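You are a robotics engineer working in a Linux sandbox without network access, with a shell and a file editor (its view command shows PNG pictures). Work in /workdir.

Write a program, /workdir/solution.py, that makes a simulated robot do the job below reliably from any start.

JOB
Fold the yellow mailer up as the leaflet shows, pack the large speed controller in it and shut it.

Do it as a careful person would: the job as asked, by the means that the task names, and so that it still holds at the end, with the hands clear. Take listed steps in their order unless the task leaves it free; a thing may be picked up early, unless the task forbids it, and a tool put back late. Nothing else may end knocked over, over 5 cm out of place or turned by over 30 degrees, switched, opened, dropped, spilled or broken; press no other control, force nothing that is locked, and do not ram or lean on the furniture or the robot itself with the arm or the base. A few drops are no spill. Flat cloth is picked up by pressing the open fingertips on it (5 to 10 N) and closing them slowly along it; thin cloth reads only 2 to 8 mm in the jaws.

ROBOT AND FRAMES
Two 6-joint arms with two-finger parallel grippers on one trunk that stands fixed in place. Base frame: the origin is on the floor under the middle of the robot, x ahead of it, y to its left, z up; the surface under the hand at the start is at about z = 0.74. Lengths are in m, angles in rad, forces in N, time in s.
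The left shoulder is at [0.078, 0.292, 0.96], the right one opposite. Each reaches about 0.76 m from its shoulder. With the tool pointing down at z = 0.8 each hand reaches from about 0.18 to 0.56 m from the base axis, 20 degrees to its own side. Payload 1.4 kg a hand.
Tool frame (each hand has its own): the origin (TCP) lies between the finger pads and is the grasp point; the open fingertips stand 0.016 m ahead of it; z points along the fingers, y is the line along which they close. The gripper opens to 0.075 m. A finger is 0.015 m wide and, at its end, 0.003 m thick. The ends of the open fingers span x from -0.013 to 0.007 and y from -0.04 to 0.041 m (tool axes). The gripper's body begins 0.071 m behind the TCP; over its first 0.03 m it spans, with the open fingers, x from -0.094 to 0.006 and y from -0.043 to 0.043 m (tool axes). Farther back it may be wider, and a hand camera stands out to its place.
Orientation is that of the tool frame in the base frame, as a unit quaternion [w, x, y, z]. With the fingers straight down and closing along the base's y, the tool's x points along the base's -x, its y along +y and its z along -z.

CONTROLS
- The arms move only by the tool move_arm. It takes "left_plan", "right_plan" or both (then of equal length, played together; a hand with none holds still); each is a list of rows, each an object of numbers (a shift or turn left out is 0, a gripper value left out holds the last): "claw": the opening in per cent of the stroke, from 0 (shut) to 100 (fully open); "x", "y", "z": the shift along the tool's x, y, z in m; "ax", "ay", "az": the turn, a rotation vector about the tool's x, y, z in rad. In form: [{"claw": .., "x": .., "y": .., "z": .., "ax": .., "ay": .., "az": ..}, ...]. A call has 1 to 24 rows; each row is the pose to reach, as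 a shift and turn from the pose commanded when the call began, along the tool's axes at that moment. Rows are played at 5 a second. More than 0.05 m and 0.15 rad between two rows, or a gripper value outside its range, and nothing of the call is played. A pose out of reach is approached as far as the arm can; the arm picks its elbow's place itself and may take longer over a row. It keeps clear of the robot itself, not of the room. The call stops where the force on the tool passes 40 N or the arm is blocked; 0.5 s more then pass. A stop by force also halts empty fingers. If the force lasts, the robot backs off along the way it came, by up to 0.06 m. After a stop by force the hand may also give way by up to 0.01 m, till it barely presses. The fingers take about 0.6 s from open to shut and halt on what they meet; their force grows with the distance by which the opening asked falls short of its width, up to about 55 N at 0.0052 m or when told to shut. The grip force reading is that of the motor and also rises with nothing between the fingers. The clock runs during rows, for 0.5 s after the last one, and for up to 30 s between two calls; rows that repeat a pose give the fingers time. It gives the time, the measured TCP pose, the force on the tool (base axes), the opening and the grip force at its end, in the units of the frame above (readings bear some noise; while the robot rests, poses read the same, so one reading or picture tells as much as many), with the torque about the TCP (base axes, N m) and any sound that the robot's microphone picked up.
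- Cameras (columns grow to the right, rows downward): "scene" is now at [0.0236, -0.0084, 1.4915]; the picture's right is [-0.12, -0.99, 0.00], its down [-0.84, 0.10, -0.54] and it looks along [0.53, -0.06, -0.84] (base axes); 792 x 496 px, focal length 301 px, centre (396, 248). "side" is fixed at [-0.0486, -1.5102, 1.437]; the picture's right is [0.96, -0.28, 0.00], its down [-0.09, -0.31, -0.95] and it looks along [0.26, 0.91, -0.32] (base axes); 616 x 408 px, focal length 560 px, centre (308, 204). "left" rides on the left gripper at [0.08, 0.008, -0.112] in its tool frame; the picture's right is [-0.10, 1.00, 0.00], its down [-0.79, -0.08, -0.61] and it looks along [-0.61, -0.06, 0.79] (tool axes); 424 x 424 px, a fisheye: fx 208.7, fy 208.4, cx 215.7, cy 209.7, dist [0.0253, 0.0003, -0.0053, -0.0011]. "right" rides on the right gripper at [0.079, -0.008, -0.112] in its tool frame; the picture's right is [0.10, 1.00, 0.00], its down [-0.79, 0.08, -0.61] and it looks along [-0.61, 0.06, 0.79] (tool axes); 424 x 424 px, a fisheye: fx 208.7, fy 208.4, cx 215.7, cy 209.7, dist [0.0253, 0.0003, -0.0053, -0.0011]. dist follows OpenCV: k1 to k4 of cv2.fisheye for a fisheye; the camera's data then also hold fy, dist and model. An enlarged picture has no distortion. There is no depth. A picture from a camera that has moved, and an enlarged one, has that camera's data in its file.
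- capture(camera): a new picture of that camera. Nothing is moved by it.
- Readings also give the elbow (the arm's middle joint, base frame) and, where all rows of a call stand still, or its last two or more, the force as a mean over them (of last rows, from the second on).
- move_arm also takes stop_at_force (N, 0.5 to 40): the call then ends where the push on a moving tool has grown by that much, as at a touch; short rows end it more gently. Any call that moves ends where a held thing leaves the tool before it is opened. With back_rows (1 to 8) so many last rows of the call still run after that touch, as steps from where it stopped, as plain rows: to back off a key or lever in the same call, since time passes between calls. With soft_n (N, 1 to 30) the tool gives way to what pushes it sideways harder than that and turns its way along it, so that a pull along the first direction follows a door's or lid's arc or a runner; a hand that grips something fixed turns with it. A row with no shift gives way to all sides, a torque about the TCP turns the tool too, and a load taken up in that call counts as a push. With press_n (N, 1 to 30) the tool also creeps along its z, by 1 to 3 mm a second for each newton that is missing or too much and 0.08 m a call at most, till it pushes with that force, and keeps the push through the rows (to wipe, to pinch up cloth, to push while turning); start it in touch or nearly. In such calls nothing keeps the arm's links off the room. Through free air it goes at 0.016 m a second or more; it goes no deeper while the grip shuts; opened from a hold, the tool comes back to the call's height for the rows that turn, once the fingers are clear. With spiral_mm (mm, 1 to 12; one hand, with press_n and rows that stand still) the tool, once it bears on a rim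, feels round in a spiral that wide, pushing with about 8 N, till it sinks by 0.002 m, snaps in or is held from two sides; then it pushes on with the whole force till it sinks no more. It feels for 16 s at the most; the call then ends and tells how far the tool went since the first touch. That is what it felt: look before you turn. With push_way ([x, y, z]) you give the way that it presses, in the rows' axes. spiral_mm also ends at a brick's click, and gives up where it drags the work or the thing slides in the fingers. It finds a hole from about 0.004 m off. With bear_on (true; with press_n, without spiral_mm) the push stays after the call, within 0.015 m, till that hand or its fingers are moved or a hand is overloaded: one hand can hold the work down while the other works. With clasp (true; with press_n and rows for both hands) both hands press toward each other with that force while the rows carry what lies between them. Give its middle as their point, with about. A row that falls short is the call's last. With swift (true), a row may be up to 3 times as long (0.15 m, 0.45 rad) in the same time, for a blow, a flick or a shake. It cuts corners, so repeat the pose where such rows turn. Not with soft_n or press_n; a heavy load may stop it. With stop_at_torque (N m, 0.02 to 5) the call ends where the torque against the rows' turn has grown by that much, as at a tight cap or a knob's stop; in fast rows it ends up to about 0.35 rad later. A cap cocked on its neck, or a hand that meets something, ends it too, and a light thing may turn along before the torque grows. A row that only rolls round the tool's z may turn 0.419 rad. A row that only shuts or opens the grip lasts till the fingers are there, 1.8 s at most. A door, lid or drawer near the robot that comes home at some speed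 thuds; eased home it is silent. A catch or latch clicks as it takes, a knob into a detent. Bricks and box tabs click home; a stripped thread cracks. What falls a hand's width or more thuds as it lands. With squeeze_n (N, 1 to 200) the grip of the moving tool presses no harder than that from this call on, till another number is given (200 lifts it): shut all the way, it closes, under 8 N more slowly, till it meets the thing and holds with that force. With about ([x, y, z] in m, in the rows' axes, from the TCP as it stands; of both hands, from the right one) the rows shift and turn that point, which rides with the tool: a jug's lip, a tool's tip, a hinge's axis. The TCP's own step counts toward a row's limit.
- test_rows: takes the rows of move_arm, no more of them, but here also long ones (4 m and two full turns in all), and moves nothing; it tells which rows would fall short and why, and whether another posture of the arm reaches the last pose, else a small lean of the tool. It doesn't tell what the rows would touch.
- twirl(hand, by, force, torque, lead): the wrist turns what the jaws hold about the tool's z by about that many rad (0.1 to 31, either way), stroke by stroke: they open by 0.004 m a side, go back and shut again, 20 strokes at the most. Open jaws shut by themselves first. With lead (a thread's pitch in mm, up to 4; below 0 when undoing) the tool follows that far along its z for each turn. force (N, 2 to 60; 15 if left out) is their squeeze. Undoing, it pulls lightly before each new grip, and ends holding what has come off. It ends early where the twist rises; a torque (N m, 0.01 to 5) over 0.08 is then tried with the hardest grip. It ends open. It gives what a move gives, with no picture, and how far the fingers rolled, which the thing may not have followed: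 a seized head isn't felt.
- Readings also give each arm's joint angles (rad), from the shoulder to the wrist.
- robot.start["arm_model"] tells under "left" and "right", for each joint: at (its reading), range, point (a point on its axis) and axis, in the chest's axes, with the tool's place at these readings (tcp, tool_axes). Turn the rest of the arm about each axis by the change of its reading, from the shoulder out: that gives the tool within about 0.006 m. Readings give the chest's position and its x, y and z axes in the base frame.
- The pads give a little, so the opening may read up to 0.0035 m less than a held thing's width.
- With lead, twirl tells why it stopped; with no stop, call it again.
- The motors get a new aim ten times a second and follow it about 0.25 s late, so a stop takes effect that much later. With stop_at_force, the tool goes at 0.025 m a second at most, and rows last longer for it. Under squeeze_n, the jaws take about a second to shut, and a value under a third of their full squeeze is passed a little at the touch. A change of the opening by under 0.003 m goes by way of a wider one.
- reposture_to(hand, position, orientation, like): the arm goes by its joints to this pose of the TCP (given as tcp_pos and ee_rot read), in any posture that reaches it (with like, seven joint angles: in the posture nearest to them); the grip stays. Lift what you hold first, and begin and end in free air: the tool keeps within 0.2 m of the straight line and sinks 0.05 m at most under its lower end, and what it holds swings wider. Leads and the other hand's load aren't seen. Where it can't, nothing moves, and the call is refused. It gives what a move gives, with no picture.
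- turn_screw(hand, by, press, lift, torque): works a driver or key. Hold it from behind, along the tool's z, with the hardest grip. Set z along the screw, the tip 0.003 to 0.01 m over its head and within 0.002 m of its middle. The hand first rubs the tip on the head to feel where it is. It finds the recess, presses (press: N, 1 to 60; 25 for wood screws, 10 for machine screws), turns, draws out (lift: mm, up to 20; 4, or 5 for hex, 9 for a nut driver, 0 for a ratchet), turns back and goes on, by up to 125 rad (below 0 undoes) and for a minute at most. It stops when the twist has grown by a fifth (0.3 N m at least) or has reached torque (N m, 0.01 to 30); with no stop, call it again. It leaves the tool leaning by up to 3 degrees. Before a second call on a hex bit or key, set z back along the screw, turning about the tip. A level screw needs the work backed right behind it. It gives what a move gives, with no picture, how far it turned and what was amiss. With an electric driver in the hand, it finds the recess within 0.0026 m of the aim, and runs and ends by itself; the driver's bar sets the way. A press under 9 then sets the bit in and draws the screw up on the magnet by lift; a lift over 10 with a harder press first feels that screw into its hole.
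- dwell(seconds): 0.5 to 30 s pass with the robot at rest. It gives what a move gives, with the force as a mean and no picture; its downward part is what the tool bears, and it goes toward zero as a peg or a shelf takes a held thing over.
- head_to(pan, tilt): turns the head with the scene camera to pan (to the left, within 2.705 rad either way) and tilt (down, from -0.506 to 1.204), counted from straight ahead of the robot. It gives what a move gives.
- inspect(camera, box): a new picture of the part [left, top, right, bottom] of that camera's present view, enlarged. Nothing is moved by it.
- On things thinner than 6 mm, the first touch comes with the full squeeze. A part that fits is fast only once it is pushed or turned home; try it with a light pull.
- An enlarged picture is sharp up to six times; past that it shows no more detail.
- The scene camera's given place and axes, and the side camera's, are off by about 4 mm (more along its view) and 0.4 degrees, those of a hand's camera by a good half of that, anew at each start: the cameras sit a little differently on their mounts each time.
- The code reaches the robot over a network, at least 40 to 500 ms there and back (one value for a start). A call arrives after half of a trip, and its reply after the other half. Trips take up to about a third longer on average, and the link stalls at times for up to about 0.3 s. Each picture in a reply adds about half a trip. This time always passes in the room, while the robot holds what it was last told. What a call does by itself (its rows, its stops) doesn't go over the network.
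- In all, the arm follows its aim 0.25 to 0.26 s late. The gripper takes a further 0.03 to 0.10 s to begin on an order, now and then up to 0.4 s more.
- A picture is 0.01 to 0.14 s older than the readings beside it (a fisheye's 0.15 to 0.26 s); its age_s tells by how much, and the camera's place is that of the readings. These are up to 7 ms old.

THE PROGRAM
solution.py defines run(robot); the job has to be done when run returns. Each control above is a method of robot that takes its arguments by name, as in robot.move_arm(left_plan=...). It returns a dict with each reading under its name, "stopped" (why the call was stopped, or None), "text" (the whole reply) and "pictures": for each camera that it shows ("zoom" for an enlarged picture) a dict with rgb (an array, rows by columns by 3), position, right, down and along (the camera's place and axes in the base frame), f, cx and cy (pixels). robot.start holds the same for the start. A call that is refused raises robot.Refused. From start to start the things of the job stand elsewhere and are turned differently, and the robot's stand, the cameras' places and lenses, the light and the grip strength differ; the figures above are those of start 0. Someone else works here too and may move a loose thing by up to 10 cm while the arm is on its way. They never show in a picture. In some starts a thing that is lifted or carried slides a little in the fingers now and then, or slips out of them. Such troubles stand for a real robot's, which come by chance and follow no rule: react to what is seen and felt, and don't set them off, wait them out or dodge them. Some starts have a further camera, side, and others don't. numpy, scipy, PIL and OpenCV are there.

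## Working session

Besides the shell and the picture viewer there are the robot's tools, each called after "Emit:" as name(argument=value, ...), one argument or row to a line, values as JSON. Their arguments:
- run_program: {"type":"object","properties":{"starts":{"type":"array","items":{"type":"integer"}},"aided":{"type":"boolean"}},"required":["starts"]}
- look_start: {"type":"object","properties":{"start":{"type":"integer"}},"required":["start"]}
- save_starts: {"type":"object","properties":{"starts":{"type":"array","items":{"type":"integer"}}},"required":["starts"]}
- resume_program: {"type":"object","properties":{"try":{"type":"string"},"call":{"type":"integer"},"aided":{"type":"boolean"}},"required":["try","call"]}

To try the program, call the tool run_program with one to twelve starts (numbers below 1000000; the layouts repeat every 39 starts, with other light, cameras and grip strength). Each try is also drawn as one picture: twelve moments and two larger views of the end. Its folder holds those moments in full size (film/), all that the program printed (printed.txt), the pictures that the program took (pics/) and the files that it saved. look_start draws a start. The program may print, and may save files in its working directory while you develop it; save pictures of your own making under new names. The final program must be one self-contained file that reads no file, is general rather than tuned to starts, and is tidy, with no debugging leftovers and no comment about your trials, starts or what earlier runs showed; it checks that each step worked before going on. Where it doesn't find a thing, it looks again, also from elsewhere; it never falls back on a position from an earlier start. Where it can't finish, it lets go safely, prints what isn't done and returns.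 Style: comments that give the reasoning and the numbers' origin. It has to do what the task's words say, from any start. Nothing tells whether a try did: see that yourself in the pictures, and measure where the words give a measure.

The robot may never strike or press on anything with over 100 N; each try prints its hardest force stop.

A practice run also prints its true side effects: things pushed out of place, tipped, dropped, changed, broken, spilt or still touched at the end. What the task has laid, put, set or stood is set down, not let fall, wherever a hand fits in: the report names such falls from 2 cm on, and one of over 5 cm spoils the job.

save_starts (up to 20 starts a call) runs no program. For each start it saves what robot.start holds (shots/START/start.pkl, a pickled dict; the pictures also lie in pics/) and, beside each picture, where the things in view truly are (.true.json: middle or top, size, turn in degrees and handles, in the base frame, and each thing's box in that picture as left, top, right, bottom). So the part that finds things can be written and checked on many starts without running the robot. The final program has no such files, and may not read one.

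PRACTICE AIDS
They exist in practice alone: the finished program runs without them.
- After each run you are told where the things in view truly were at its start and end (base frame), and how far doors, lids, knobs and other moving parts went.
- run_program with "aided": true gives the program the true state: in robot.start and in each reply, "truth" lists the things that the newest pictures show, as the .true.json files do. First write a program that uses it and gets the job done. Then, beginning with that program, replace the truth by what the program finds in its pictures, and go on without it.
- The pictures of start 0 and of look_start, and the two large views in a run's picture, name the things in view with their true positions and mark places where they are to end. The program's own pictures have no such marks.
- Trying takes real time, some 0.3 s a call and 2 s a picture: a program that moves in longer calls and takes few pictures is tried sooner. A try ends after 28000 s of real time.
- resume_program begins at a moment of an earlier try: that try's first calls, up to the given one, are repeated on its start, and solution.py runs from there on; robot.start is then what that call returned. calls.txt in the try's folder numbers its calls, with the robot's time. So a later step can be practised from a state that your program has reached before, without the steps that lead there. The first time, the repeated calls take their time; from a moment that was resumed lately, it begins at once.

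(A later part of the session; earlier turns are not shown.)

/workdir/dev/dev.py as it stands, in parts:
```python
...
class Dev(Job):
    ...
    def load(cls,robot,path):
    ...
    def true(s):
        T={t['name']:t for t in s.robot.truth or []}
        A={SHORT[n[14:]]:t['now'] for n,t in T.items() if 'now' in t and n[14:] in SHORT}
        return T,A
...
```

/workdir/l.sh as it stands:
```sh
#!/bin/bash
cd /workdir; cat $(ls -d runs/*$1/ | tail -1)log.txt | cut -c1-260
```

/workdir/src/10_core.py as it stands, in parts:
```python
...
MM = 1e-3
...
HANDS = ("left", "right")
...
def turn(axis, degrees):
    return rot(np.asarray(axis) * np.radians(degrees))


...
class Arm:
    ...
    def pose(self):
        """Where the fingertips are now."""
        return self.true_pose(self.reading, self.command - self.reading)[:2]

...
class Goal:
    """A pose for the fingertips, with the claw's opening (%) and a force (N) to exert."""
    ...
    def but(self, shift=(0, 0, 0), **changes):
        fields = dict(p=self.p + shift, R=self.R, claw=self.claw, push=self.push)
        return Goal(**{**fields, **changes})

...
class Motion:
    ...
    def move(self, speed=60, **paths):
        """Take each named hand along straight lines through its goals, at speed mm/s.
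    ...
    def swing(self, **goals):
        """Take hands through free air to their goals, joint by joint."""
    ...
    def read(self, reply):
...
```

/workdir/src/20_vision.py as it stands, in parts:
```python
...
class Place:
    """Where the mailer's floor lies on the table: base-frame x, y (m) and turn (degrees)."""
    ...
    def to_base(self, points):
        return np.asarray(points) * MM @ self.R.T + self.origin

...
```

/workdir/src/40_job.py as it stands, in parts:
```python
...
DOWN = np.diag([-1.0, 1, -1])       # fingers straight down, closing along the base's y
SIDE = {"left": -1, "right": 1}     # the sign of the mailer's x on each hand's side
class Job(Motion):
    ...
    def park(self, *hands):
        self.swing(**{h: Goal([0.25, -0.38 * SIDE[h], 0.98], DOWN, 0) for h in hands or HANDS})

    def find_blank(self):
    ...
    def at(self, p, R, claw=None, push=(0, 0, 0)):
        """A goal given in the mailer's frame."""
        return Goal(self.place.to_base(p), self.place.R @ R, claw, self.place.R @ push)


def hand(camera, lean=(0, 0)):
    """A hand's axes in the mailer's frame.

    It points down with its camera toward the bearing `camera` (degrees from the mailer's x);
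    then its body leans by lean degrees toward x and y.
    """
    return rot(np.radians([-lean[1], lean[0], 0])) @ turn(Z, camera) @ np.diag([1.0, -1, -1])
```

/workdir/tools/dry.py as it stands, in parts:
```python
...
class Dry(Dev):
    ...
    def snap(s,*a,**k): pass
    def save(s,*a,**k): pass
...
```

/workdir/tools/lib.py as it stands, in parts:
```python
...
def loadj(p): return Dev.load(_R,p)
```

```bash
cd /workdir; cat src/40_job.py dev/dev.py; cat exp/e2.py
```

```text
# ---------------------------------------------------------------- the job

DOWN = np.diag([-1.0, 1, -1])       # fingers straight down, closing along the base's y
SIDE = {"left": -1, "right": 1}     # the sign of the mailer's x on each hand's side


class Job(Motion):
    def __init__(self, robot):
        super().__init__(robot)
        self.scene = Picture(robot.start["pictures"]["scene"])
        self.scene_error = np.zeros(6)
        self.place = None

    def look(self, points, margin=6):
        """An enlarged scene picture that holds these base-frame points."""
        pixels = self.scene.project(points)
        low = np.clip(pixels.min(axis=0) - margin, 0, self.scene.size - 20)
        high = np.clip(pixels.max(axis=0) + margin, low + 20, self.scene.size)
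        reply = self.robot.inspect(camera="scene", box=[int(v) for v in (*low, *high)])
        picture = Picture(reply["pictures"]["zoom"])
        picture.nudge(self.scene_error)
        return picture

    def hand_picture(self, hand):
        picture = Picture(self.robot.capture(camera=hand)["pictures"][hand])
        picture.p, picture.R = self.arms[hand].camera_pose()
        return picture

    def park(self, *hands):
        self.swing(**{h: Goal([0.25, -0.38 * SIDE[h], 0.98], DOWN, 0) for h in hands or HANDS})

    def find_blank(self):
        self.scene = Picture(self.robot.capture(camera="scene")["pictures"]["scene"])
        share, place = search_blank(self.scene)
        picture = self.look(place.to_base(RIM_POINTS), 12)
        p, R = picture.p, picture.R
        self.place, share2 = fit_blank(picture, place, (30, 15, 6, 3), free_camera=True)
        self.scene_error = np.r_[picture.p - p, rotvec(picture.R @ R.T)]
        log("blank", share, share2, vars(self.place)["origin"], self.place.yaw, self.scene_error*1000)

    def calibrate(self):
        views = [(0, 60, 130, 0, 0, 20), (30, 20, 110, 35, 0, 70), (-20, 80, 90, 10, -20, 0),
                 (60, 0, 90, 40, 10, 30), (0, 30, 80, 0, 10, 90), (80, 60, 90, 20, -25, 50),
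                 (20, 60, 80, 30, 0, -20), (0, 20, 70, 10, 0, 40)]
        for h in HANDS:
            s, arm = SIDE[h], self.arms[h]
            for i, (out, ahead, up, roll, pitch, yaw) in enumerate(views):
                goal = Goal(self.place.origin + np.array([ahead, -s * out, up]) * MM,
                            turn(X, s * roll) @ turn(Y, pitch) @ turn(Z, s * yaw) @ DOWN)
                if arm.solve(goal.p, goal.R, arm.joints()) is None:
                    continue
                self.swing(**{h: goal})
                self.sight(h, first=i < 2)
            self.park(h)

    def sight(self, h, first=False):
        arm = self.arms[h]
        picture = self.hand_picture(h)
        p, R = picture.p, picture.R
        tip = R.T @ (arm.pose()[0] - p)
        count = fit_camera(picture, self.place, (25, 14, 7, 3, 3) if first else (10, 5, 3, 3))
        log("sight", h, count, "tip miss", (picture.p + picture.R @ tip - arm.pose()[0]) * 1000)
        if count > 100:
            arm.learn(picture.p, picture.R)

    def at(self, p, R, claw=None, push=(0, 0, 0)):
        """A goal given in the mailer's frame."""
        return Goal(self.place.to_base(p), self.place.R @ R, claw, self.place.R @ push)


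def hand(camera, lean=(0, 0)):
    """A hand's axes in the mailer's frame.

    It points down with its camera toward the bearing `camera` (degrees from the mailer's x);
    then its body leans by lean degrees toward x and y.
    """
    return rot(np.radians([-lean[1], lean[0], 0])) @ turn(Z, camera) @ np.diag([1.0, -1, -1])

# ================= development only
import pickle, json, os, time, traceback
np.set_printoptions(precision=1, suppress=True, linewidth=200)
_LOG=None
def log(*a):
    global _LOG
    if _LOG is None: _LOG=open('log.txt','a')
    print(*[round(float(x),3) if isinstance(x,(float,np.floating)) else x for x in a],file=_LOG,flush=True)
SHORT={'front wall':'F','back wall':'B','lid':'lid','tuck flap':'flap'}
for s_ in('left','right'):
    for a_,b_ in {'outer wall':'O','wall top':'T','inner wall':'I','front ear':'fe','back ear':'be','lid wing':'w'}.items(): SHORT[s_+' '+a_]=s_[0]+b_
class Spy:
    def __init__(s,robot,n=0):
        s.r=robot;s.start=robot.start;s.Refused=robot.Refused;s.n=n;s.truth=robot.start.get('truth');s.clock=0;s.last=None
    def __getattr__(s,name):
        f=getattr(s.r,name)
        def g(**k):
            r=f(**k);s.n+=1
            if r.get('truth'): s.truth=r['truth']
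            s.clock=r.get('clock',s.clock)
            if name in('move_arm','dwell'):
                s.last=r
                ex=[l for l in r['text'].split('\n') if not l.startswith(('clock','left_','right_','chest','head','left joints','right joints'))]
                if ex: log('  !!',s.n,ex)
            return r
        return g
class Dev(Job):
    rec=None;options={}
    def __init__(s,robot):
        super().__init__(Spy(robot));s.rec=[]
    def save(s,name):
        d={k:v for k,v in vars(s).items() if k not in('robot','rec')}
        def plain(o):
            if type(o).__module__==Job.__module__: return ('__obj__',type(o).__name__,plain(vars(o)))
            if isinstance(o,dict): return {k:plain(v) for k,v in o.items()}
            if isinstance(o,list): return [plain(v) for v in o]
            return o
        pickle.dump((s.robot.n,plain(d)),open(f'ck_{name}.pkl','wb'));log('CHECKPOINT',name,'call',s.robot.n,'t',s.robot.clock)
    @classmethod
    def load(cls,robot,path):
        n,d=pickle.load(open('/workdir/runs/'+path,'rb'))
        def back(o):
            if isinstance(o,tuple) and len(o)==3 and isinstance(o[0],str) and o[0]=='__obj__':
                x=object.__new__(globals()[o[1]]);vars(x).update(back(o[2]));return x
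            if isinstance(o,dict): return {k:back(v) for k,v in o.items()}
            if isinstance(o,list): return [back(v) for v in o]
            return o
        s=object.__new__(cls);vars(s).update(back(d));s.robot=Spy(robot,n);s.rec=[];return s
    def true(s):
        T={t['name']:t for t in s.robot.truth or []}
        A={SHORT[n[14:]]:t['now'] for n,t in T.items() if 'now' in t and n[14:] in SHORT}
        return T,A
    def tell(s,label='',only=None):
        T,A=s.true();m=T.get('yellow mailer');o=''
        if m and s.place: o='m%s %.0f t%s'%(np.round(s.place.to_mailer(m['centre'])).astype(int).tolist(),m['yaw']-s.place.yaw,m['tilt'])
        tips=' '.join('%s%s'%(h[0].upper(),np.round(s.place.to_mailer(a.pose()[0]),1).tolist())+'f%s'%np.round(a.force@s.place.R).astype(int).tolist()+('w%.0f'%(a.width*1000) if a.width>.002 else '') for h,a in s.arms.items() if a.pose()[0][2]<0.96)
        log(s.robot.n,label,tips.replace(', ',','),o.replace(', ',','),' '.join(f'{k}={v:.1f}' if abs(v)<5 else f'{k}={v:.0f}' for k,v in sorted(A.items()) if (abs(v)>0.35 if only is None else k in only)))
    def snap(s,label='',cams=('side','scene'),at=(0,20,40),rad=0.15):
        p=s.place.to_base(at);ims=[]
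        for c in cams:
            if c in HANDS: im=s.robot.capture(camera=c)['pictures'][c]['rgb']
            else:
                if c=='side' and not hasattr(s,'sidecam'): s.sidecam=Picture(s.robot.capture(camera='side')['pictures']['side'])
                cam=s.scene if c=='scene' else s.sidecam
                u,v=cam.project(p);r=rad*cam.focal[0]/((p-cam.p)@cam.R[:,2]);W,H=cam.size
                im=s.robot.inspect(camera=c,box=[int(max(0,u-r)),int(max(0,v-r*.66)),int(min(W,u+r)),int(min(H,v+r*.66))])['pictures']['zoom']['rgb']
            ims.append(cv2.resize(np.asarray(im),None,fx=400/im.shape[0],fy=400/im.shape[0],interpolation=cv2.INTER_AREA))
        im=np.ascontiguousarray((255*(np.hstack(ims)[...,::-1]/255.)**.75).astype('u1'));cv2.putText(im,f'{s.robot.n} {label}',(5,25),0,.9,(255,255,0),2)
        cv2.imwrite(f'snap_{s.robot.n:04d}.jpg',im);s.tell('snap '+label)
    def follow(s,tracks,*a,**k):
        before={h:s.arms[h].joints() for h in tracks}
        super().follow(tracks,*a,**k)
        for h,t in tracks.items():
            a=s.arms[h];s.rec.append(dict(h=h,n=s.robot.n,before=before[h],track=np.array([q for q,_ in t]),joints=a.joints(),reading=a.reading,command=a.command,force=a.force,push=a.goal.push,err=a.pose()[0]-a.goal.p))
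def run(robot):
    j=Dev.load(robot,RESUME) if RESUME else Dev(robot)
    try: experiment(j)
    except Exception: log(traceback.format_exc());print(traceback.format_exc()[-300:])
    pickle.dump(j.rec,open('rec.pkl','wb'))
RESUME=None
RESUME='009_start28/ck_placed.pkl'
def onehand(j,h,H,u,L,cam,sq,P,angs):
    H=np.array(H,float);u=np.array(u,float)
    hd=lambda l:hand(cam,-u[:2]*l)
    M=H+u*(L+5-37.5)
    j.swing(**{h:j.at(M+Z*50,hd(0),100)})
    j.move(40,**{h:[j.at(M+Z*6,hd(-3)),j.at(M+Z*3,hd(-3),push=(0,0,-P))]});j.tell()
    j.options=dict(squeeze_n=sq)
    j.move(20,**{h:j.at(M+Z*3,hd(-3),40,push=(0,0,-P))});j.robot.dwell(seconds=1);j.read(j.robot.last);j.tell()
    w=j.arms[h].width*1000;d=w-L
    for a in angs:
        c,s=np.cos(np.radians(a)),np.sin(np.radians(a))
        A=H-u*d+Z*3.5;B=H+u*L*c+Z*(1+L*s);lean=np.degrees(np.arctan2(B[2]-A[2],(B-A)@u))
        j.move(25,**{h:j.at((A+B)/2,hd(lean),push=(0,0,-P))});j.tell(a)
    j.snap('up',('side',h),at=M+Z*10,rad=.07)
    j.move(30,**{h:j.arms[h].goal.but(claw=100,push=(0,0,-2))});j.tell('open')
    j.move(30,**{h:j.arms[h].goal.but((0,0,.06),push=(0,0,0))});j.tell('off')
    j.robot.dwell(seconds=5);j.tell()
def experiment(j):
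    onehand(j,'left',(80,-73,0),X,47,270,15,24,(15,30))
    RL=hand(240,(-30,0));RR=hand(270,(45,0))
    j.move(left=[j.at((-10,-73,50),RL,0),j.at((-10,-73,14),RL)]);j.move(15,left=j.at((-10,-73,7),RL));j.move(left=j.at((-10,-73,7),RL,push=(0,0,-12)))
    def arc(a,r=36,off=5):
        c,s=np.cos(np.radians(a)),np.sin(np.radians(a))
        return j.at((80+r*c+off*s,-73,1.5+r*s-off*c),RR)
    j.swing(right=j.at((140,-73,60),RR,0));j.move(right=j.at((140,-73,7),RR))
    j.save('ear')
    for hold in (0,0,0,5,15,30,60):
        j.move(50,right=[arc(a) for a in range(15,121,15)])
        for i in range(hold//30): j.robot.dwell(seconds=30)
        if hold%30: j.robot.dwell(seconds=hold%30)
        j.tell('held %d'%hold)
        j.move(50,right=[arc(a) for a in range(105,14,-15)]);j.tell('back')
    j.robot.dwell(seconds=30);j.tell()
    j.move(left=j.at((-10,-73,60),RL),right=j.at((180,-73,80),RR));j.park('right')
    R=hand(250);j.swing(left=j.at((0,20,50),R,100))
    for P,pl in((12,Place(.36,.05,-100)),(20,Place(.38,.12,-60)),(7,Place(.36,.05,-90))):
        j.move(40,left=j.at((0,20,9),R));j.move(15,left=j.at((0,20,4.5),R));j.move(left=j.at((0,20,4.5),R,push=(0,0,-P)));j.tell('press')
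        j.place=pl
        j.move(40,left=j.at((0,20,4.5),R,push=(0,0,-P)));j.tell('moved')
        j.move(left=[j.at((0,20,4.5),R,push=(0,0,-p)) for p in np.linspace(P,0,8)]+[j.at((0,20,20),R)]);j.tell('off')
```

```bash
cd /workdir; cat tools/dry.py tools/geom.py tools/lib.py tools/show.py tools/reach.py; ls view start0/pics shots/0 shots/0/pics; ls runs/023_start28
```

```text
# offline kinematic dry run of solution.py's experiment
import sys,pickle,re,glob
src=open('/workdir/solution.py').read();exec(src);exec(open('/workdir/tools/geom.py').read())
def log(*a): pass
class FakeRobot:
    start={};Refused=Exception
    def __getattr__(s,n): return lambda **k: {'text':''}
def clearances(j,qs,ws):
    out={};P={};Lk={}
    for h in HANDS:
        a=j.arms[h];p,R=a.chain(qs[h])[:2];P[h]=cloud(p,R,ws[h]);Lk[h]=links(a,qs[h])
    ll=cKDTree(Lk['left']).query(Lk['right'])[0].min()-105
    gl=min(cKDTree(Lk['left']).query(P['right'][::3])[0].min(),cKDTree(Lk['right']).query(P['left'][::3])[0].min())-55
    return min(ll,gl),min(deck(P[h]).min() for h in HANDS)-10
class Dry(Dev):
    def tell(s,*a,**k): pass
    def snap(s,*a,**k): pass
    def save(s,*a,**k): pass
    def read(s,*a): pass
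    def play(s,plans,**o):
        for i in range(len(next(iter(plans.values())))):
            for h in plans:
                s.arms[h].command=plans[h][i][0]
                if plans[h][i][1] is not None: s.arms[h].claw=plans[h][i][1];s.arms[h].width=.00075*plans[h][i][1]
                if s.options.get('squeeze_n',200)<100: s.arms[h].width=.06
            if i%2==0: s.worst=np.minimum(s.worst,clearances(s,{h:s.arms[h].command for h in HANDS},{h:s.arms[h].width*1000 for h in HANDS}))
        s.options={}
    def follow(s,tracks,*a,**k):
        s.worst=np.array([999.,999]);Job.follow(s,tracks,*a,**k);gg=(999,);lim=9;lag=0;tb=999
        n=len(next(iter(tracks.values())))
        for i in list(range(0,n,2))+[n-1]:
            for h in tracks: s.arms[h].reading=tracks[h][i][0]
            P={h:cloud(*s.arms[h].true_pose(s.arms[h].reading)[:2],s.arms[h].width*1000) for h in HANDS}
            d,ix=cKDTree(P['left']).query(P['right'],distance_upper_bound=60);k=d.argmin()
            if d[k]<gg[0]: gg=(round(d[k]),str(gripper(s.arms['left'].width*1000)[1][ix[k]]),str(gripper(s.arms['right'].width*1000)[1][k]))
            for h in tracks:
                a=s.arms[h];lim=min(lim,np.abs(a.limits-a.reading[:,None]).min());tb=min(tb,P[h][gripper(a.width*1000)[0][:,2]<-30,2].min()-740)
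        fr=[f for f in traceback.extract_stack() if f.filename=='<string>' and f.name not in('move','swing','follow','run')]
        bad=s.worst.min()<5 or gg[0]<12 or lim<.08 or tb<8
        if bad or '-v' in sys.argv: print('BAD' if bad else 'ok ','keep %.0f deck %.0f table %.0f lim %.2f'%(*s.worst,tb,lim),gg if gg[0]<999 else '',src.split('\n')[fr[-1].lineno-1].strip()[:100])
if __name__=='__main__':
    j=Dry.load(FakeRobot(),RESUME or '009_start28/ck_placed.pkl')
    try: experiment(j);print('dry done')
    except Failed as e:
        fr=[f for f in traceback.extract_tb(e.__traceback__) if f.filename=='<string>' and f.name not in('move','swing','follow')]
        print(e,src.split('\n')[fr[-1].lineno-1].strip()[:140])
from scipy.spatial import cKDTree
def _box(x,y,z,st=6):
    P=np.array(np.meshgrid(*[np.linspace(a,b,max(2,int((b-a)/st)+1)) for a,b in(x,y,z)])).reshape(3,-1).T
    return P[np.any((P==[x[0],y[0],z[0]])|(P==[x[1],y[1],z[1]]),1)]
_G={}
def gripper(w):
    w=int(round(w))
    if w not in _G:
        f=[]
        for u in list(np.arange(0,30,2.))+list(np.arange(30,78,4.)):
            h=np.interp(u,[0,3,27,63,75],[1.5,3,7.7,23,23]);x0=np.interp(u,[0,75],[-5,-94]) if 0 else np.interp(u,[0,20,35,50,62,75],[-5,-24,-39,-58,-78,-94])
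            for s in(-1,1):
                for x in np.linspace(x0,6,max(3,int((6-x0)/4))):
                    for y in(0,h): f.append((x,s*(w/2+y),-u))
        r=40+23*w/75
        a=np.radians(np.arange(0,360,15))
        parts=dict(finger=np.array(f),rack=_box((-94,6),(-r,r),(-103,-78)),motor=np.array([(-44+28*np.cos(t),28*np.sin(t),-z) for t in a for z in range(103,150,7)]),
          cam=np.vstack([_box((68,100),(-20,20),(-152,-120)),[(x,0,-125-(x+16)*.1) for x in range(-16,70,5)]]))
        _G[w]=np.vstack(list(parts.values())),np.concatenate([[k]*len(v) for k,v in parts.items()])
    return _G[w]
def links(arm,q):
    at=arm.chain(q)[3]*1000;t=np.linspace(0,1,10,endpoint=False)[:,None]
    return np.vstack([at[i]+t*(at[i+1]-at[i]) for i in range(2,5)]+[at[5:]])
def cloud(p,R,w): return gripper(w)[0]@R.T+p*1000
def deck(P): return np.linalg.norm(np.maximum(0,np.c_[P[:,0]-150,P[:,2]-893,810-P[:,2]]),axis=1)
import sys,glob,pickle,re
exec(''.join(open(f).read() for f in sorted(glob.glob('/workdir/src/*.py')))+open('/workdir/dev/dev.py').read())
def log(*a): print(*a)
class _R: start={};Refused=Exception
def loadj(p): return Dev.load(_R,p)
import sys,glob,cv2,numpy as np,os
# usage: show.py [run-suffix] [first] [last] ; montage of snap_*.jpg
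a=sys.argv[1:]
d=sorted(glob.glob('/workdir/runs/*'+(a[0] if a and a[0]!='.' else '')+'/'))[-1]
fs=sorted(glob.glob(d+'snap_*.jpg'))
if len(a)>1: fs=[f for f in fs if int(a[1])<=int(f[-8:-4])<=int(a[2])]
ims=[cv2.imread(f) for f in fs];w=max(i.shape[1] for i in ims)
W=int(os.environ.get('W',1500));cols=int(os.environ.get('C',max(1,round((len(ims)*400/w*1.5)**.5))));rows=-(-len(ims)//cols)
M=np.zeros((400*rows,w*cols,3),'u1')
for i,im in enumerate(ims): M[i//cols*400:i//cols*400+400,i%cols*w:i%cols*w+im.shape[1]]=im
k=min(1,W/M.shape[1]);cv2.imwrite('/workdir/view/a.png',cv2.resize(M,None,fx=k,fy=k,interpolation=cv2.INTER_AREA));print(d,len(ims))
exec(open('/workdir/tools/lib.py').read());exec(open('/workdir/tools/geom.py').read())
j=loadj('009_start28/ck_placed.pkl');a=j.arms['right']
def ok(p,R):
    q=a.solve(p,R,np.array([np.arctan2(p[1]+.3,p[0]-.06),.6,1.6,.5,1.57,0]))
    return q is not None and deck(cloud(p,R,40)).min()>12
if __name__=='__main__':
  print(a.limits.T)
  # lean range toward +x (away from robot) and +y (left), camera toward the robot / toward the right
  for x in(.25,.3,.35,.4,.45,.5,.55):
    for y in(-.15,0,.1):
        p=np.array([x,y,.75]);o=''
        for cam in(180,270):
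            for ax in(0,1):
                r=[l for l in range(-70,71,10) if ok(p,hand(cam,np.eye(2)[ax]*l))]
                o+=' cam%d lean%s %-11s'%(cam,'xy'[ax],(r[0],r[-1]) if r else '-')
        print(x,y,o)
shots/0:
pics
start.pkl

shots/0/pics:
000_left.json
000_left.png
000_left.true.json
000_right.json
000_right.png
000_right.true.json
000_scene.json
000_scene.png
000_scene.true.json
000_side.json
000_side.png
000_side.true.json

start0/pics:
000_left.json
000_left.png
000_right.json
000_right.png
000_scene.json
000_scene.png
000_side.json
000_side.png

view:
a.png
b.png
c.png
calls.txt
ck_ear.pkl
film
film.png
log.txt
pics
printed.txt
rec.pkl
snap_0046.jpg
solution.py
```

View /workdir/start0/pics/000_scene.png

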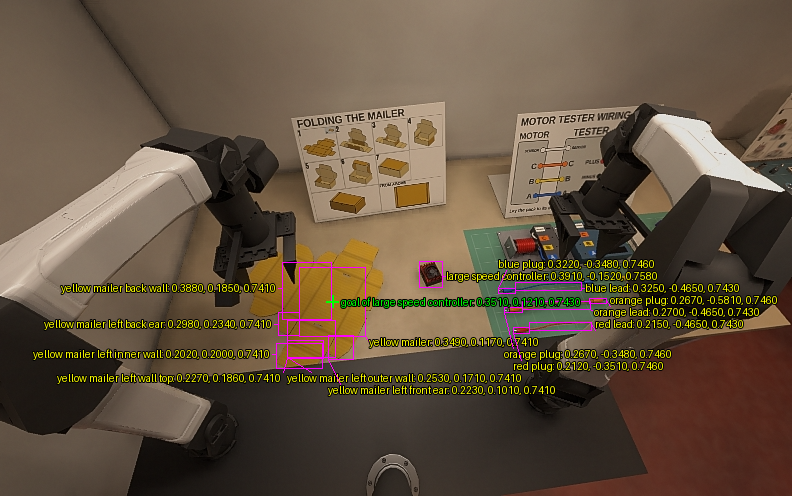

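View /workdir/start0/pics/000_side.png

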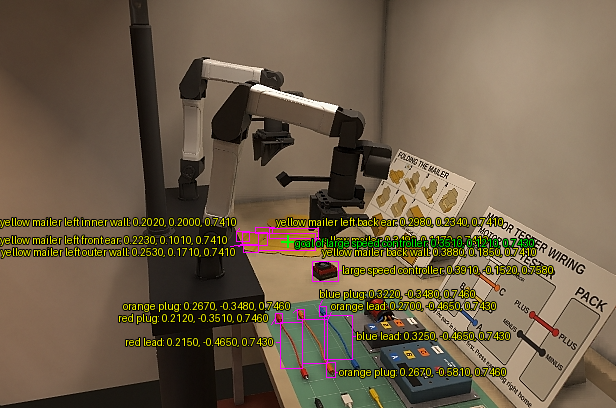

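```bash
cd /workdir; ls runs/003_start0/pics pics; cat runs/023_start28/log.txt | cut -c1-200; python3 -c "
import json;d=json.load(open('shots/0/pics/000_scene.true.json'));
for t in (d if isinstance(d,list) else d.get('things',d)): print(t)" | cut -c1-330
```

```text
pics:

runs/003_start0/pics:
000_left.json
000_left.png
000_right.json
000_right.png
000_scene.json
000_scene.png
000_side.json
000_side.png
001_zoom.json
001_zoom.png
002_zoom.json
002_zoom.png
003_zoom.json
003_zoom.png
004_zoom.json
004_zoom.png
005_zoom.json
005_zoom.png
006_zoom.json
006_zoom.png
39  L[96.6,-75.6,3.3]f[-3,0,27]w74 m[1,2,2] 0 t0 
41  L[99.5,-73.4,3.4]f[1,-2,24]w64 m[4,2,2] 0 t0 
42 15 L[98.3,-74.0,9.2]f[6,0,21]w63 m[4,2,2] 0 t0 rfe=16
43 30 L[95.9,-75.0,15.0]f[6,1,20]w60 m[4,2,2] 0 t0 rfe=31
46 snap up L[95.9,-75.0,15.0]f[6,1,20]w60 m[4,2,2] 0 t0 rfe=31
47 open L[103.3,-72.0,20.5]f[0,-2,4]w75 m[2,3,2] 0 t0 rfe=10
48 off L[90.7,-75.5,71.0]f[1,1,-2]w75 m[-1,1,2] -1 t0 rfe=10
49  L[90.7,-75.5,71.0]f[1,1,-2]w75 m[-1,1,2] -1 t0 rfe=10
CHECKPOINT ear call 54 t 108.7
55 held 0 L[-9.0,-74.2,6.8]f[0,-1,15] R[72.6,-71.3,28.5]f[3,-3,1] m[0,0,2] -1 t0 rfe=110
56 back L[-8.9,-74.1,6.9]f[0,-2,15] R[116.6,-71.4,6.0]f[-1,-4,2] m[0,0,2] -1 t0 rfe=56
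57 held 0 L[-9.0,-74.1,6.9]f[0,-2,14] R[69.6,-71.9,31.7]f[2,-3,1] m[0,0,2] -1 t0 rfe=113
58 back L[-9.0,-74.1,6.9]f[-1,-1,14] R[116.0,-71.2,5.3]f[-1,-4,2] m[0,0,2] -1 t0 rfe=60
59 held 0 L[-8.9,-74.1,6.8]f[0,-2,15] R[69.0,-71.2,33.2]f[2,-2,2] m[0,0,2] -1 t0 rfe=113
60 back L[-9.0,-74.1,6.9]f[-1,-1,15] R[116.0,-70.9,6.5]f[0,-3,2] m[0,0,2] -1 t0 rfe=62
62 held 5 L[-8.8,-74.2,6.9]f[-1,0,15] R[69.0,-71.5,31.2]f[2,-3,1] m[0,0,2] -1 t0 rfe=116
63 back L[-9.0,-73.7,6.9]f[0,-1,13] R[116.9,-71.7,8.0]f[-1,-4,2] m[0,0,2] -1 t0 rfe=67
65 held 15 L[-9.0,-73.7,6.9]f[0,-2,14] R[70.5,-71.8,30.8]f[2,-4,2] m[0,0,2] -1 t0 rfe=115
66 back L[-9.0,-73.7,6.9]f[0,-1,14] R[116.4,-70.1,4.3]f[-1,-3,2] m[0,0,2] -1 t0 rfe=68
68 held 30 L[-9.0,-73.7,6.9]f[0,-1,14] R[68.6,-71.5,32.4]f[2,-2,1] m[0,0,2] -1 t0 rfe=118
69 back L[-8.9,-73.7,6.9]f[0,-1,15] R[116.8,-70.8,6.3]f[-1,-3,2] m[0,0,2] -1 t0 rfe=69
72 held 60 L[-8.9,-73.7,6.9]f[-1,0,14] R[70.1,-73.3,32.8]f[2,-3,1] m[0,0,2] -1 t0 rfe=117
73 back L[-9.0,-73.1,7.2]f[0,0,14] R[115.6,-70.7,6.8]f[-1,-5,3] m[0,0,2] -1 t0 rfe=69
74  L[-9.0,-73.1,7.2]f[0,0,14] R[115.6,-70.7,6.8]f[-1,-5,3] m[0,0,2] -1 t0 rfe=69
80 press L[1.9,21.9,4.7]f[-3,-3,13]w75 m[-9,-3,1] -2 t0 rfe=69
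81 moved L[-11.8,40.3,6.5]f[-6,0,12]w74 m[-22,1,1] 20 t0 lbe=0.4 rfe=69
82 off L[-8.8,21.0,15.2]f[-1,1,-2]w75 m[-20,-1,1] 20 t0 lbe=0.4 rfe=69
85 press L[0.6,22.8,4.9]f[-2,1,22]w75 m[-20,-1,1] 20 t0 lbe=0.4 rfe=69
86 moved L[36.0,19.5,7.1]f[8,-1,16]w74 m[-2,-11,1] -19 t0 lO=1.0 lbe=0.4 rfe=68
87 off L[1.5,14.8,18.4]f[0,-1,-2]w75 m[-7,-10,1] -19 t0 lbe=0.4 rfe=68
90 press L[2.8,20.6,4.7]f[5,2,5]w75 m[-7,-10,1] -19 t0 lbe=0.4 rfe=68
91 moved L[-9.0,26.9,5.7]f[-5,-1,10]w75 m[-29,-17,1] 7 t0 lbe=0.4 rfe=68
92 off L[-8.4,22.8,15.2]f[-1,0,-2]w75 m[-28,-17,1] 7 t0 lbe=0.4 rfe=68
{'name': 'yellow mailer', 'centre': [0.349, 0.117, 0.741], 'size': [0.166, 0.103, 0.003], 'yaw': -29.0, 'tilt': 0, 'foot_top_z': [0.74, 0.743], 'box': [299, 267, 365, 336]}
{'name': 'large speed controller', 'centre': [0.391, -0.152, 0.758], 'size': [0.058, 0.046, 0.037], 'yaw': 13.0, 'tilt': 0, 'foot_top_z': [0.74, 0.777], 'box': [419, 261, 442, 287]}
{'name': 'yellow mailer inside', 'top': [0.351, 0.121, 0.743], 'size': [0.122, 0.076], 'yaw': -29.0}
{'name': 'orange lead', 'centre': [0.27, -0.465, 0.743], 'corners': [[0.267, -0.37, 0.745], [0.267, -0.56, 0.745], [0.267, -0.56, 0.745], [0.267, -0.37, 0.745]], 'top_z': 0.746, 'box': [522, 301, 590, 309]}
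{'name': 'orange plug', 'centre': [0.267, -0.348, 0.746], 'size': [0.011, 0.011, 0.047], 'yaw': 0.0, 'tilt': 90, 'foot_top_z': [0.74, 0.751], 'box': [504, 307, 522, 312]}
{'name': 'blue lead', 'centre': [0.325, -0.465, 0.743], 'corners': [[0.322, -0.37, 0.745], [0.322, -0.56, 0.745], [0.322, -0.56, 0.745], [0.322, -0.37, 0.745]], 'top_z': 0.746, 'box': [515, 282, 581, 290]}
{'name': 'blue plug', 'centre': [0.322, -0.348, 0.746], 'size': [0.011, 0.011, 0.047], 'yaw': 0.0, 'tilt': 90, 'foot_top_z': [0.74, 0.751], 'box': [498, 288, 515, 293]}
{'name': 'red lead', 'centre': [0.215, -0.465, 0.743], 'corners': [[0.212, -0.37, 0.745], [0.212, -0.56, 0.745], [0.212, -0.56, 0.745], [0.212, -0.37, 0.745]], 'top_z': 0.746, 'box': [529, 322, 591, 330]}
{'name': 'red plug', 'centre': [0.212, -0.351, 0.746], 'size': [0.011, 0.011, 0.042], 'yaw': 0.0, 'tilt': 90, 'foot_top_z': [0.74, 0.751], 'box': [513, 327, 529, 333]}
{'name': 'yellow mailer left outer wall', 'centre': [0.253, 0.171, 0.741], 'moves': 'turns', 'axis': [0.49, 0.87, 0.0], 'pivot': [0.277, 0.158, 0.741], 'now': -0.0, 'shut_open': [90.0, 0.0], 'box': [287, 320, 335, 357]}
{'name': 'yellow mailer left back ear', 'centre': [0.298, 0.234, 0.741], 'handles': [[0.281, 0.239, 0.741]], 'moves': 'turns', 'axis': [0.49, 0.87, 0.0], 'pivot': [0.318, 0.225, 0.741], 'now': 0.0, 'shut_open': [90.0, 0.0], 'box': [278, 312, 299, 335]}
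{'name': 'yellow mailer left wall top', 'centre': [0.227, 0.186, 0.741], 'moves': 'turns', 'axis': [0.49, 0.87, 0.0], 'pivot': [0.231, 0.184, 0.741], 'now': -0.0, 'shut_open': [90.0, 0.0], 'box': [287, 340, 323, 358]}
{'name': 'yellow mailer left inner wall', 'centre': [0.202, 0.2, 0.741], 'handles': [[0.186, 0.209, 0.741]], 'moves': 'turns', 'axis': [0.49, 0.87, 0.0], 'pivot': [0.225, 0.188, 0.741], 'now': -0.0, 'shut_open': [90.0, 0.0], 'box': [276, 343, 322, 368]}
{'name': 'yellow mailer left front ear', 'centre': [0.223, 0.101, 0.741], 'handles': [[0.21, 0.113, 0.741]], 'moves': 'turns', 'axis': [0.49, 0.87, 0.0], 'pivot': [0.241, 0.088, 0.741], 'now': -0.0, 'shut_open': [90.0, 0.0], 'box': [328, 335, 353, 359]}
{'name': 'yellow mailer back wall', 'centre': [0.388, 0.185, 0.741], 'moves': 'turns', 'axis': [0.87, -0.49, 0.0], 'pivot': [0.375, 0.162, 0.741], 'now': -0.0, 'shut_open': [90.0, 0.0], 'box': [282, 262, 331, 319]}
{'name': 'orange plug', 'centre': [0.267, -0.581, 0.746], 'size': [0.011, 0.011, 0.047], 'yaw': -180.0, 'tilt': 90, 'foot_top_z': [0.74, 0.751], 'box': [589, 298, 606, 303]}
```

```bash
cd /workdir; python3 -c "
import cv2,numpy as np
ims=[cv2.imread(f'runs/003_start0/pics/00{i}_zoom.png') for i in range(1,7)]
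print([i.shape for i in ims])
"; cp runs/003_start0/pics/001_zoom.png view/b.png
```

```text
[(496, 792, 3), (496, 792, 3), (496, 792, 3), (496, 792, 3), (496, 792, 3), (496, 792, 3)]
```

View /workdir/view/b.png

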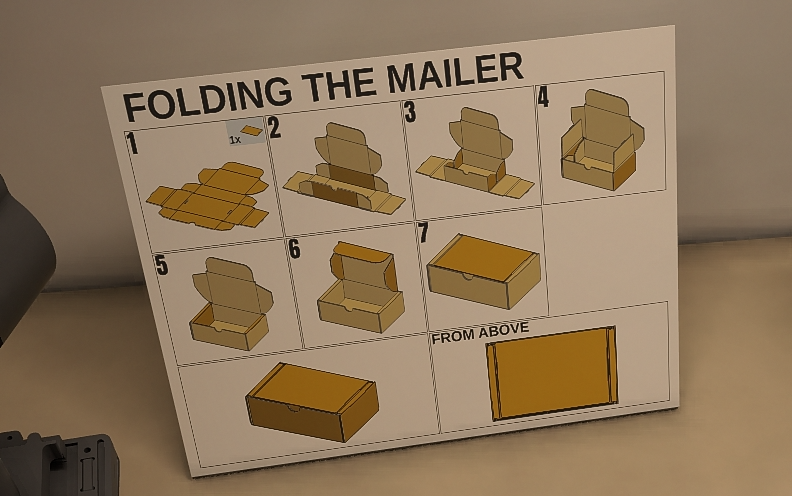

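```bash
cd /workdir; tail -8 runs/009_start28/log.txt | cut -c1-200; python3 - <<'E'
exec(open('tools/lib.py').read())
j=loadj('009_start28/ck_placed.pkl')
for h,a in j.arms.items(): print(h,np.round(a.limits.T,2).tolist(),a.pose()[0]*1000, np.round(a.points*1000).tolist())
import json
for t in json.load(open('shots/28/pics/000_scene.true.json')):
    if 'contr' in t['name'] or t['name']=='yellow mailer': print(t)
E
cp runs/023_start28/film.png view/b.png; ls runs/023_start28/film
```

```text
49 10 L[-51.9,12.3,7.9]f[-1,-1,19] R[48.4,-86.0,18.4]f[-1,-1,-3] m[1,8,1] 3 t0 
50 20 L[-51.8,12.2,7.9]f[-1,-2,19] R[51.9,-86.1,25.2]f[0,0,-2] m[1,8,1] 3 t0 
51 30 L[-51.8,12.2,7.9]f[-1,-1,19] R[55.1,-85.9,29.8]f[1,-1,-3] m[1,8,1] 3 t0 
52 40 L[-51.8,12.2,7.9]f[-1,-1,18] R[58.9,-84.5,34.7]f[0,-1,-2] m[1,8,1] 3 t0 
54 snap up L[-51.8,12.2,7.9]f[-1,-1,18] R[58.9,-84.5,34.7]f[0,-1,-2] m[1,8,1] 3 t0 
57 snap off L[-51.8,12.2,7.8]f[-2,-1,19] R[55.3,-124.0,29.8]f[-2,3,-1] m[1,8,1] 3 t0 
58  L[-51.8,12.2,7.8]f[-2,-1,19] R[55.3,-124.0,29.8]f[-2,3,-1] m[1,8,1] 3 t0 
CHECKPOINT f call 58 t 100.5
left [[-2.51, -1.47, 0.55, -1.47, 0.1, -1.99], [2.95, 1.99, 2.98, 1.47, 3.04, 1.99]] [246.4 383.7 982.1] [[60.0, 300.0, 919.0], [78.0, 292.0, 960.0], [93.0, 285.0, 1224.0], [323.0, 181.0, 1238.0], [360.0, 164.0, 1165.0], [324.0, 181.0, 1129.0]]
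right [[-2.51, -1.47, 0.55, -1.47, 0.1, -1.99], [2.95, 1.99, 2.98, 1.47, 3.04, 1.99]] [ 246.6 -379.7  981.3] [[60.0, -300.0, 919.0], [78.0, -310.0, 960.0], [177.0, -365.0, 1198.0], [397.0, -488.0, 1193.0], [433.0, -508.0, 1120.0], [399.0, -490.0, 1084.0]]
00_71s.png
01_78s.png
02_83s.png
03_96s.png
04_109s.png
05_115s.png
06_134s.png
07_155s.png
08_227s.png
09_291s.png
10_308s.png
11_334s.pngTraceback (most recent call last):
  File "<stdin>", line 6, in <module>
TypeError: string indices must be integers, not 'str'
```

View /workdir/runs/023_start28/snap_0046.jpg

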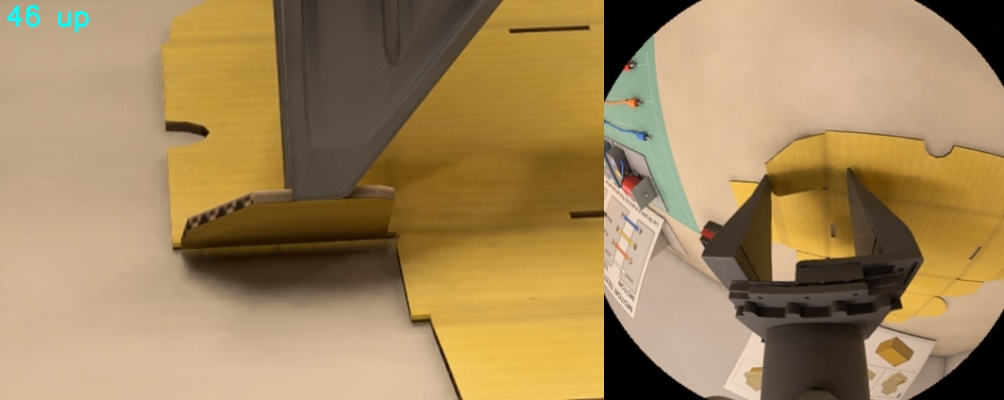

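```bash
cd /workdir; python3 - <<'E'
s=open('src/40_job.py').read()
old=s[s.index('    def at(self'):s.index('\n\ndef hand(')]
new='''    def at(self, p, R, claw=None, push=(0, 0, 0), finger=None):
        """A goal given in the mailer's frame.

        With finger, p is not between the fingertips but on the one that lies that way.
        """
        if finger is not None:
            p = p - R[:, 1] * np.sign(R[:, 1] @ finger) * STROKE * claw / 200
        return Goal(self.place.to_base(p), self.place.R @ R, claw, self.place.R @ push)

    def press(self, force, above=45, **goals):
        """Set hands down from above, gently, and then bear down with force."""
        self.swing(**{h: g.but(Z * above * MM) for h, g in goals.items()})
        self.move(70, **{h: g.but(Z * 5 * MM) for h, g in goals.items()})
        self.move(15, **{h: [g, g.but(push=-Z * force / 2), g.but(push=-Z * force)]
                         for h, g in goals.items()})

    def lift(self, *hands, by=50, claw=None):
        """Ease off, then rise."""
        goals = {h: self.arms[h].goal.but(claw=claw) for h in hands}
        self.move(70, **{h: [g.but(push=g.push * part) for part in (0.6, 0.3, 0.1, 0)]
                         + [g.but(Z * by * MM, push=(0, 0, 0))] for h, g in goals.items()})
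'''
s=s.replace(old,new).replace('SIDE = {','STROKE = 75.0                       # mm between the fully open fingers\nSIDE = {')
open('src/40_job.py','w').write(s)
s=open('dev/dev.py').read()
s=s.replace("    def tell(s,","""    def tplace(s):
        m=s.true()[0].get('yellow mailer')
        if m: s.place=Place(m['centre'][0]-.0015,m['centre'][1]+.0005,m['yaw'])
    def wait(s,t):
        s.read(s.robot.dwell(seconds=t))
    def tell(s,""")
open('dev/dev.py','w').write(s)
s=open('tools/dry.py').read()
s=s.replace("    def read(s,*a): pass","    def read(s,*a): pass\n    def tplace(s,*a): pass\n    def find_blank(s,*a): pass")
open('tools/dry.py','w').write(s)
E
cat > exp/p1.py <<'E'
def pry(j,h,H,u,L,cam,sq=15,P=24,angs=(15,30),claw=100,side=(0,0)):
    H=np.array(H,float);u=np.array(u,float)
    hd=lambda l:turn(np.cross(u,Z),l)@hand(cam,side)
    M=H+u*(L+5-claw*.375)
    j.press(P,**{h:j.at(M+Z*3,hd(-3),claw)});j.tell('land')
    j.options=dict(squeeze_n=sq)
    j.move(20,**{h:j.at(M+Z*3,hd(-3),40,push=(0,0,-P))});j.wait(1);j.tell()
    w=j.arms[h].width*1000;d=w-L
    for a in angs:
        c,s=np.cos(np.radians(a)),np.sin(np.radians(a))
        A=H-u*d+Z*3.5;B=H+u*L*c+Z*(1+L*s);lean=np.degrees(np.arctan2(B[2]-A[2],(B-A)@u))
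        j.move(25,**{h:j.at((A+B)/2,hd(lean),push=(0,0,-P))});j.tell(a)
    j.lift(h,claw=100);j.tell('off')
E
cat exp/p1.py - <<'E' | ./b.sh
RESUME='009_start28/ck_placed.pkl'
def experiment(j):
    R=hand(270)
    for P,pl in((6,Place(.35,.10,-115)),(10,Place(.35,.07,-90))):
        R0=j.place.R
        g=lambda push:{h:Goal(j.place.to_base((SIDE[h]*110,0,4.5)),DOWN,0,push) for h in HANDS}
        j.press(P,**g((0,0,0)));j.tell('press')
        old=j.place;path={h:[] for h in HANDS}
        for t in np.linspace(0,1,5)[1:]:
            j.place=Place(old.x+t*(pl.x-old.x),old.y+t*(pl.y-old.y),old.yaw+t*(pl.yaw-old.yaw))
            for h,x in g((0,0,-P)).items(): path[h].append(x)
        j.move(40,**path);j.tell('moved')
        j.lift(*HANDS);j.tell('off');j.tplace()
    j.park();j.find_blank();j.tell();j.save('flat')
    pry(j,'right',(140,-25,0),X,53.7,270,angs=(15,30,40))
    j.park('right');j.tplace()
    pry(j,'left',(-141,-25,0),-X,52.7,270,angs=(15,30,40),claw=86);j.tplace()
    pry(j,'left',(-72.2,163,0),-X,43.6,270,angs=(15,30),side=(0,-15))
    j.park('left');j.snap('pried',rad=.25);j.save('pried')
E
python3 tools/dry.py
```

```text
dry done
```

Emit:
resume_program(
  try="009_start28",
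  call=37,
  aided=true,
)

```text
start 28: the program ran to its end; ended at 167 s after 44 calls; force stops 0; side effects: none; picture: runs/024_start28/film.png
truly, at the start (base frame, m): yellow mailer middle [0.406, 0.127, 0.741], turned -70.0 degrees; large speed controller middle [0.524, -0.156, 0.758], turned 98.0 degrees; yellow mailer inside top [0.41, 0.128, 0.743], turned -70.0 degrees; blue plug middle [0.372, -0.531, 0.746], turned -180.0 degrees; orange plug middle [0.317, -0.531, 0.746], turned -180.0 degrees; blue lead middle [0.375, -0.415, 0.743]; orange lead middle [0.32, -0.415, 0.743]; red plug middle [0.262, -0.529, 0.746], turned -180.0 degrees; red lead middle [0.265, -0.415, 0.743]; yellow mailer left front ear middle [0.299, 0.197, 0.741], turned to -0.0 degrees (shut 90.0, open 0.0); yellow mailer left outer wall middle [0.369, 0.23, 0.741], turned to -0.0 degrees (shut 90.0, open 0.0); yellow mailer front wall middle [0.333, 0.1, 0.741], turned to 0.0 degrees (shut 90.0, open 0.0); blue plug middle [0.372, -0.298, 0.746], turned 0.0 degrees; yellow mailer left wall top middle [0.359, 0.258, 0.741], turned to -0.0 degrees (shut 90.0, open 0.0); orange plug middle [0.317, -0.298, 0.746], turned 0.0 degrees; yellow mailer left inner wall middle [0.349, 0.285, 0.741], turned to -0.0 degrees (shut 90.0, open 0.0)
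truly, at the end (base frame, m): yellow mailer middle [0.358, 0.085, 0.742], turned -94.0 degrees; large speed controller middle [0.524, -0.156, 0.758], turned 98.0 degrees; yellow mailer inside top [0.362, 0.085, 0.743], turned -94.0 degrees; red lead middle [0.265, -0.415, 0.743]; red plug middle [0.262, -0.301, 0.746], turned 0.0 degrees; orange lead middle [0.32, -0.415, 0.743]; orange plug middle [0.317, -0.298, 0.746], turned 0.0 degrees; blue lead middle [0.375, -0.415, 0.743]; blue plug middle [0.372, -0.298, 0.746], turned 0.0 degrees; red plug middle [0.262, -0.529, 0.746], turned -180.0 degrees; orange plug middle [0.317, -0.531, 0.746], turned -180.0 degrees; yellow mailer left inner wall middle [0.369, 0.253, 0.749], turned to 15.1 degrees (shut 90.0, open 0.0); blue plug middle [0.372, -0.531, 0.746], turned -180.0 degrees; yellow mailer left front ear middle [0.288, 0.192, 0.742], turned to 0.1 degrees (shut 90.0, open 0.0); yellow mailer left wall top middle [0.367, 0.225, 0.742], turned to 0.7 degrees (shut 90.0, open 0.0); yellow mailer left outer wall middle [0.365, 0.195, 0.742], turned to 0.1 degrees (shut 90.0, open 0.0)
truly, parts that move: yellow mailer left front ear turns from 90 (shut) to 0 (open) degrees: -0 at the start, -0 to 0.1 on the way, 0.1 at the end; yellow mailer left outer wall turns from 90 (shut) to 0 (open) degrees: -0 at the start, -0.3 to 0.1 on the way, 0.1 at the end; yellow mailer front wall turns from 90 (shut) to 0 (open) degrees: 0 at the start, 0 to 0.1 on the way, 0.1 at the end; yellow mailer left wall top turns from 90 (shut) to 0 (open) degrees: -0 at the start, -0 to 12.3 on the way, 0.7 at the end; yellow mailer left inner wall turns from 90 (shut) to 0 (open) degrees: -0 at the start, -0.1 to 40.5 on the way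, 15.1 at the end; yellow mailer right outer wall turns from 90 (shut) to 0 (open) degrees: 0 at the start, -0.2 to 0 on the way, 0 at the end; yellow mailer right wall top turns from 90 (shut) to 0 (open) degrees: 0 at the start, 0 to 13.4 on the way, 1.3 at the end; yellow mailer right inner wall turns from 90 (shut) to 0 (open) degrees: 0 at the start, 0 to 30.4 on the way, 9.3 at the end
```

```bash
cd /workdir; ./l.sh; python3 tools/show.py
```

```text
40 press L[-108.3,0.7,4.6]f[1,0,4] R[109.6,-0.6,4.4]f[-1,0,6] m[1,2,1] 0 t0 
41 moved L[-101.1,-21.8,4.9]f[1,-6,8] R[101.7,26.6,5.1]f[-4,6,6] m[0,14,1] 20 t0 
42 off L[-105.2,-0.8,53.1]f[0,-1,-4] R[114.3,6.0,50.1]f[1,0,-2] m[0,14,2] 19 t0 
45 press L[-110.9,2.3,4.4]f[0,0,8] R[108.0,-0.4,4.4]f[-1,1,10] m[0,2,1] 0 t0 
46 moved L[-124.2,19.8,4.7]f[-3,5,9] R[91.7,0.8,5.0]f[-7,2,8] m[-17,10,1] -5 t0 
47 off L[-116.7,0.6,53.4]f[0,0,-3] R[109.7,-4.9,52.4]f[-1,0,-3] m[-12,9,2] -4 t0 
blank 0.973 0.983 [0.4 0.1 0.7] -93.946 [ 0.  -0.   0.1 -3.5 -1.1  0. ]
50   m[-2,1,2] -0 t0 
CHECKPOINT flat call 50 t 101.0
53 land R[159.6,-24.6,3.0]f[-5,1,21]w74 m[-2,1,1] -0 t0 
55  R[159.8,-24.5,3.2]f[-1,0,23]w65 m[2,-1,2] -0 t0 rT=0.9
56 15 R[159.3,-25.2,9.9]f[3,0,24]w65 m[2,-1,2] -0 t0 rI=9 rT=8
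57 30 R[157.4,-24.4,15.9]f[3,-1,24]w62 m[2,-1,2] -0 t0 rI=19 rT=13
58 40 R[159.7,-24.3,17.8]f[4,-2,23]w54 m[1,-1,2] -0 t0 rI=30 rT=10
59 off R[161.7,-19.7,66.3]f[1,0,-3]w75 m[-1,0,2] -0 t0 rI=9 rT=1.3
63 land L[-166.5,-21.3,2.6]f[2,1,22]w64 m[0,2,2] 0 t0 
65  L[-167.6,-22.3,2.3]f[0,3,22]w56 m[-4,1,2] 0 t0 lT=0.8
66 15 L[-166.8,-21.5,9.4]f[-4,0,26]w56 m[-4,1,2] 0 t0 lI=8 lT=7
67 30 L[-163.4,-21.4,16.2]f[-4,-1,25]w55 m[-4,1,2] 0 t0 lI=19 lT=12
68 40 L[-160.9,-21.2,19.4]f[-4,-1,25]w52 m[-3,1,2] 0 t0 lI=40 lT=2.2
69 off L[-165.1,-19.8,71.2]f[0,1,-2]w75 m[-2,1,2] 0 t0 lI=15 lT=0.8
72 land L[-81.2,163.9,3.5]f[2,0,23]w75 m[0,2,2] 0 t0 lI=15 lT=0.8
74  L[-88.2,164.0,2.9]f[-1,1,26]w56 m[-3,1,2] 0 t0 lI=15 lT=0.7 lbe=0.4
75 15 L[-88.6,165.1,8.6]f[-5,-1,25]w53 m[-3,1,2] 0 t0 lI=15 lT=0.7 lbe=0.4 lw=13
76 30 L[-85.1,167.1,14.4]f[-3,0,26]w52 m[-2,1,2] 0 t0 lI=15 lT=0.7 lbe=0.4 lw=29
77 off L[-93.3,162.1,58.2]f[-1,0,-2]w75 m[-2,1,2] 0 t0 flap=0.4 lI=15 lT=0.7 lbe=0.4 lw=9
81 snap pried  m[-2,1,2] 0 t0 lI=15 lT=0.7
CHECKPOINT pried call 81 t 166.8
/workdir/runs/024_start28/ 1
```

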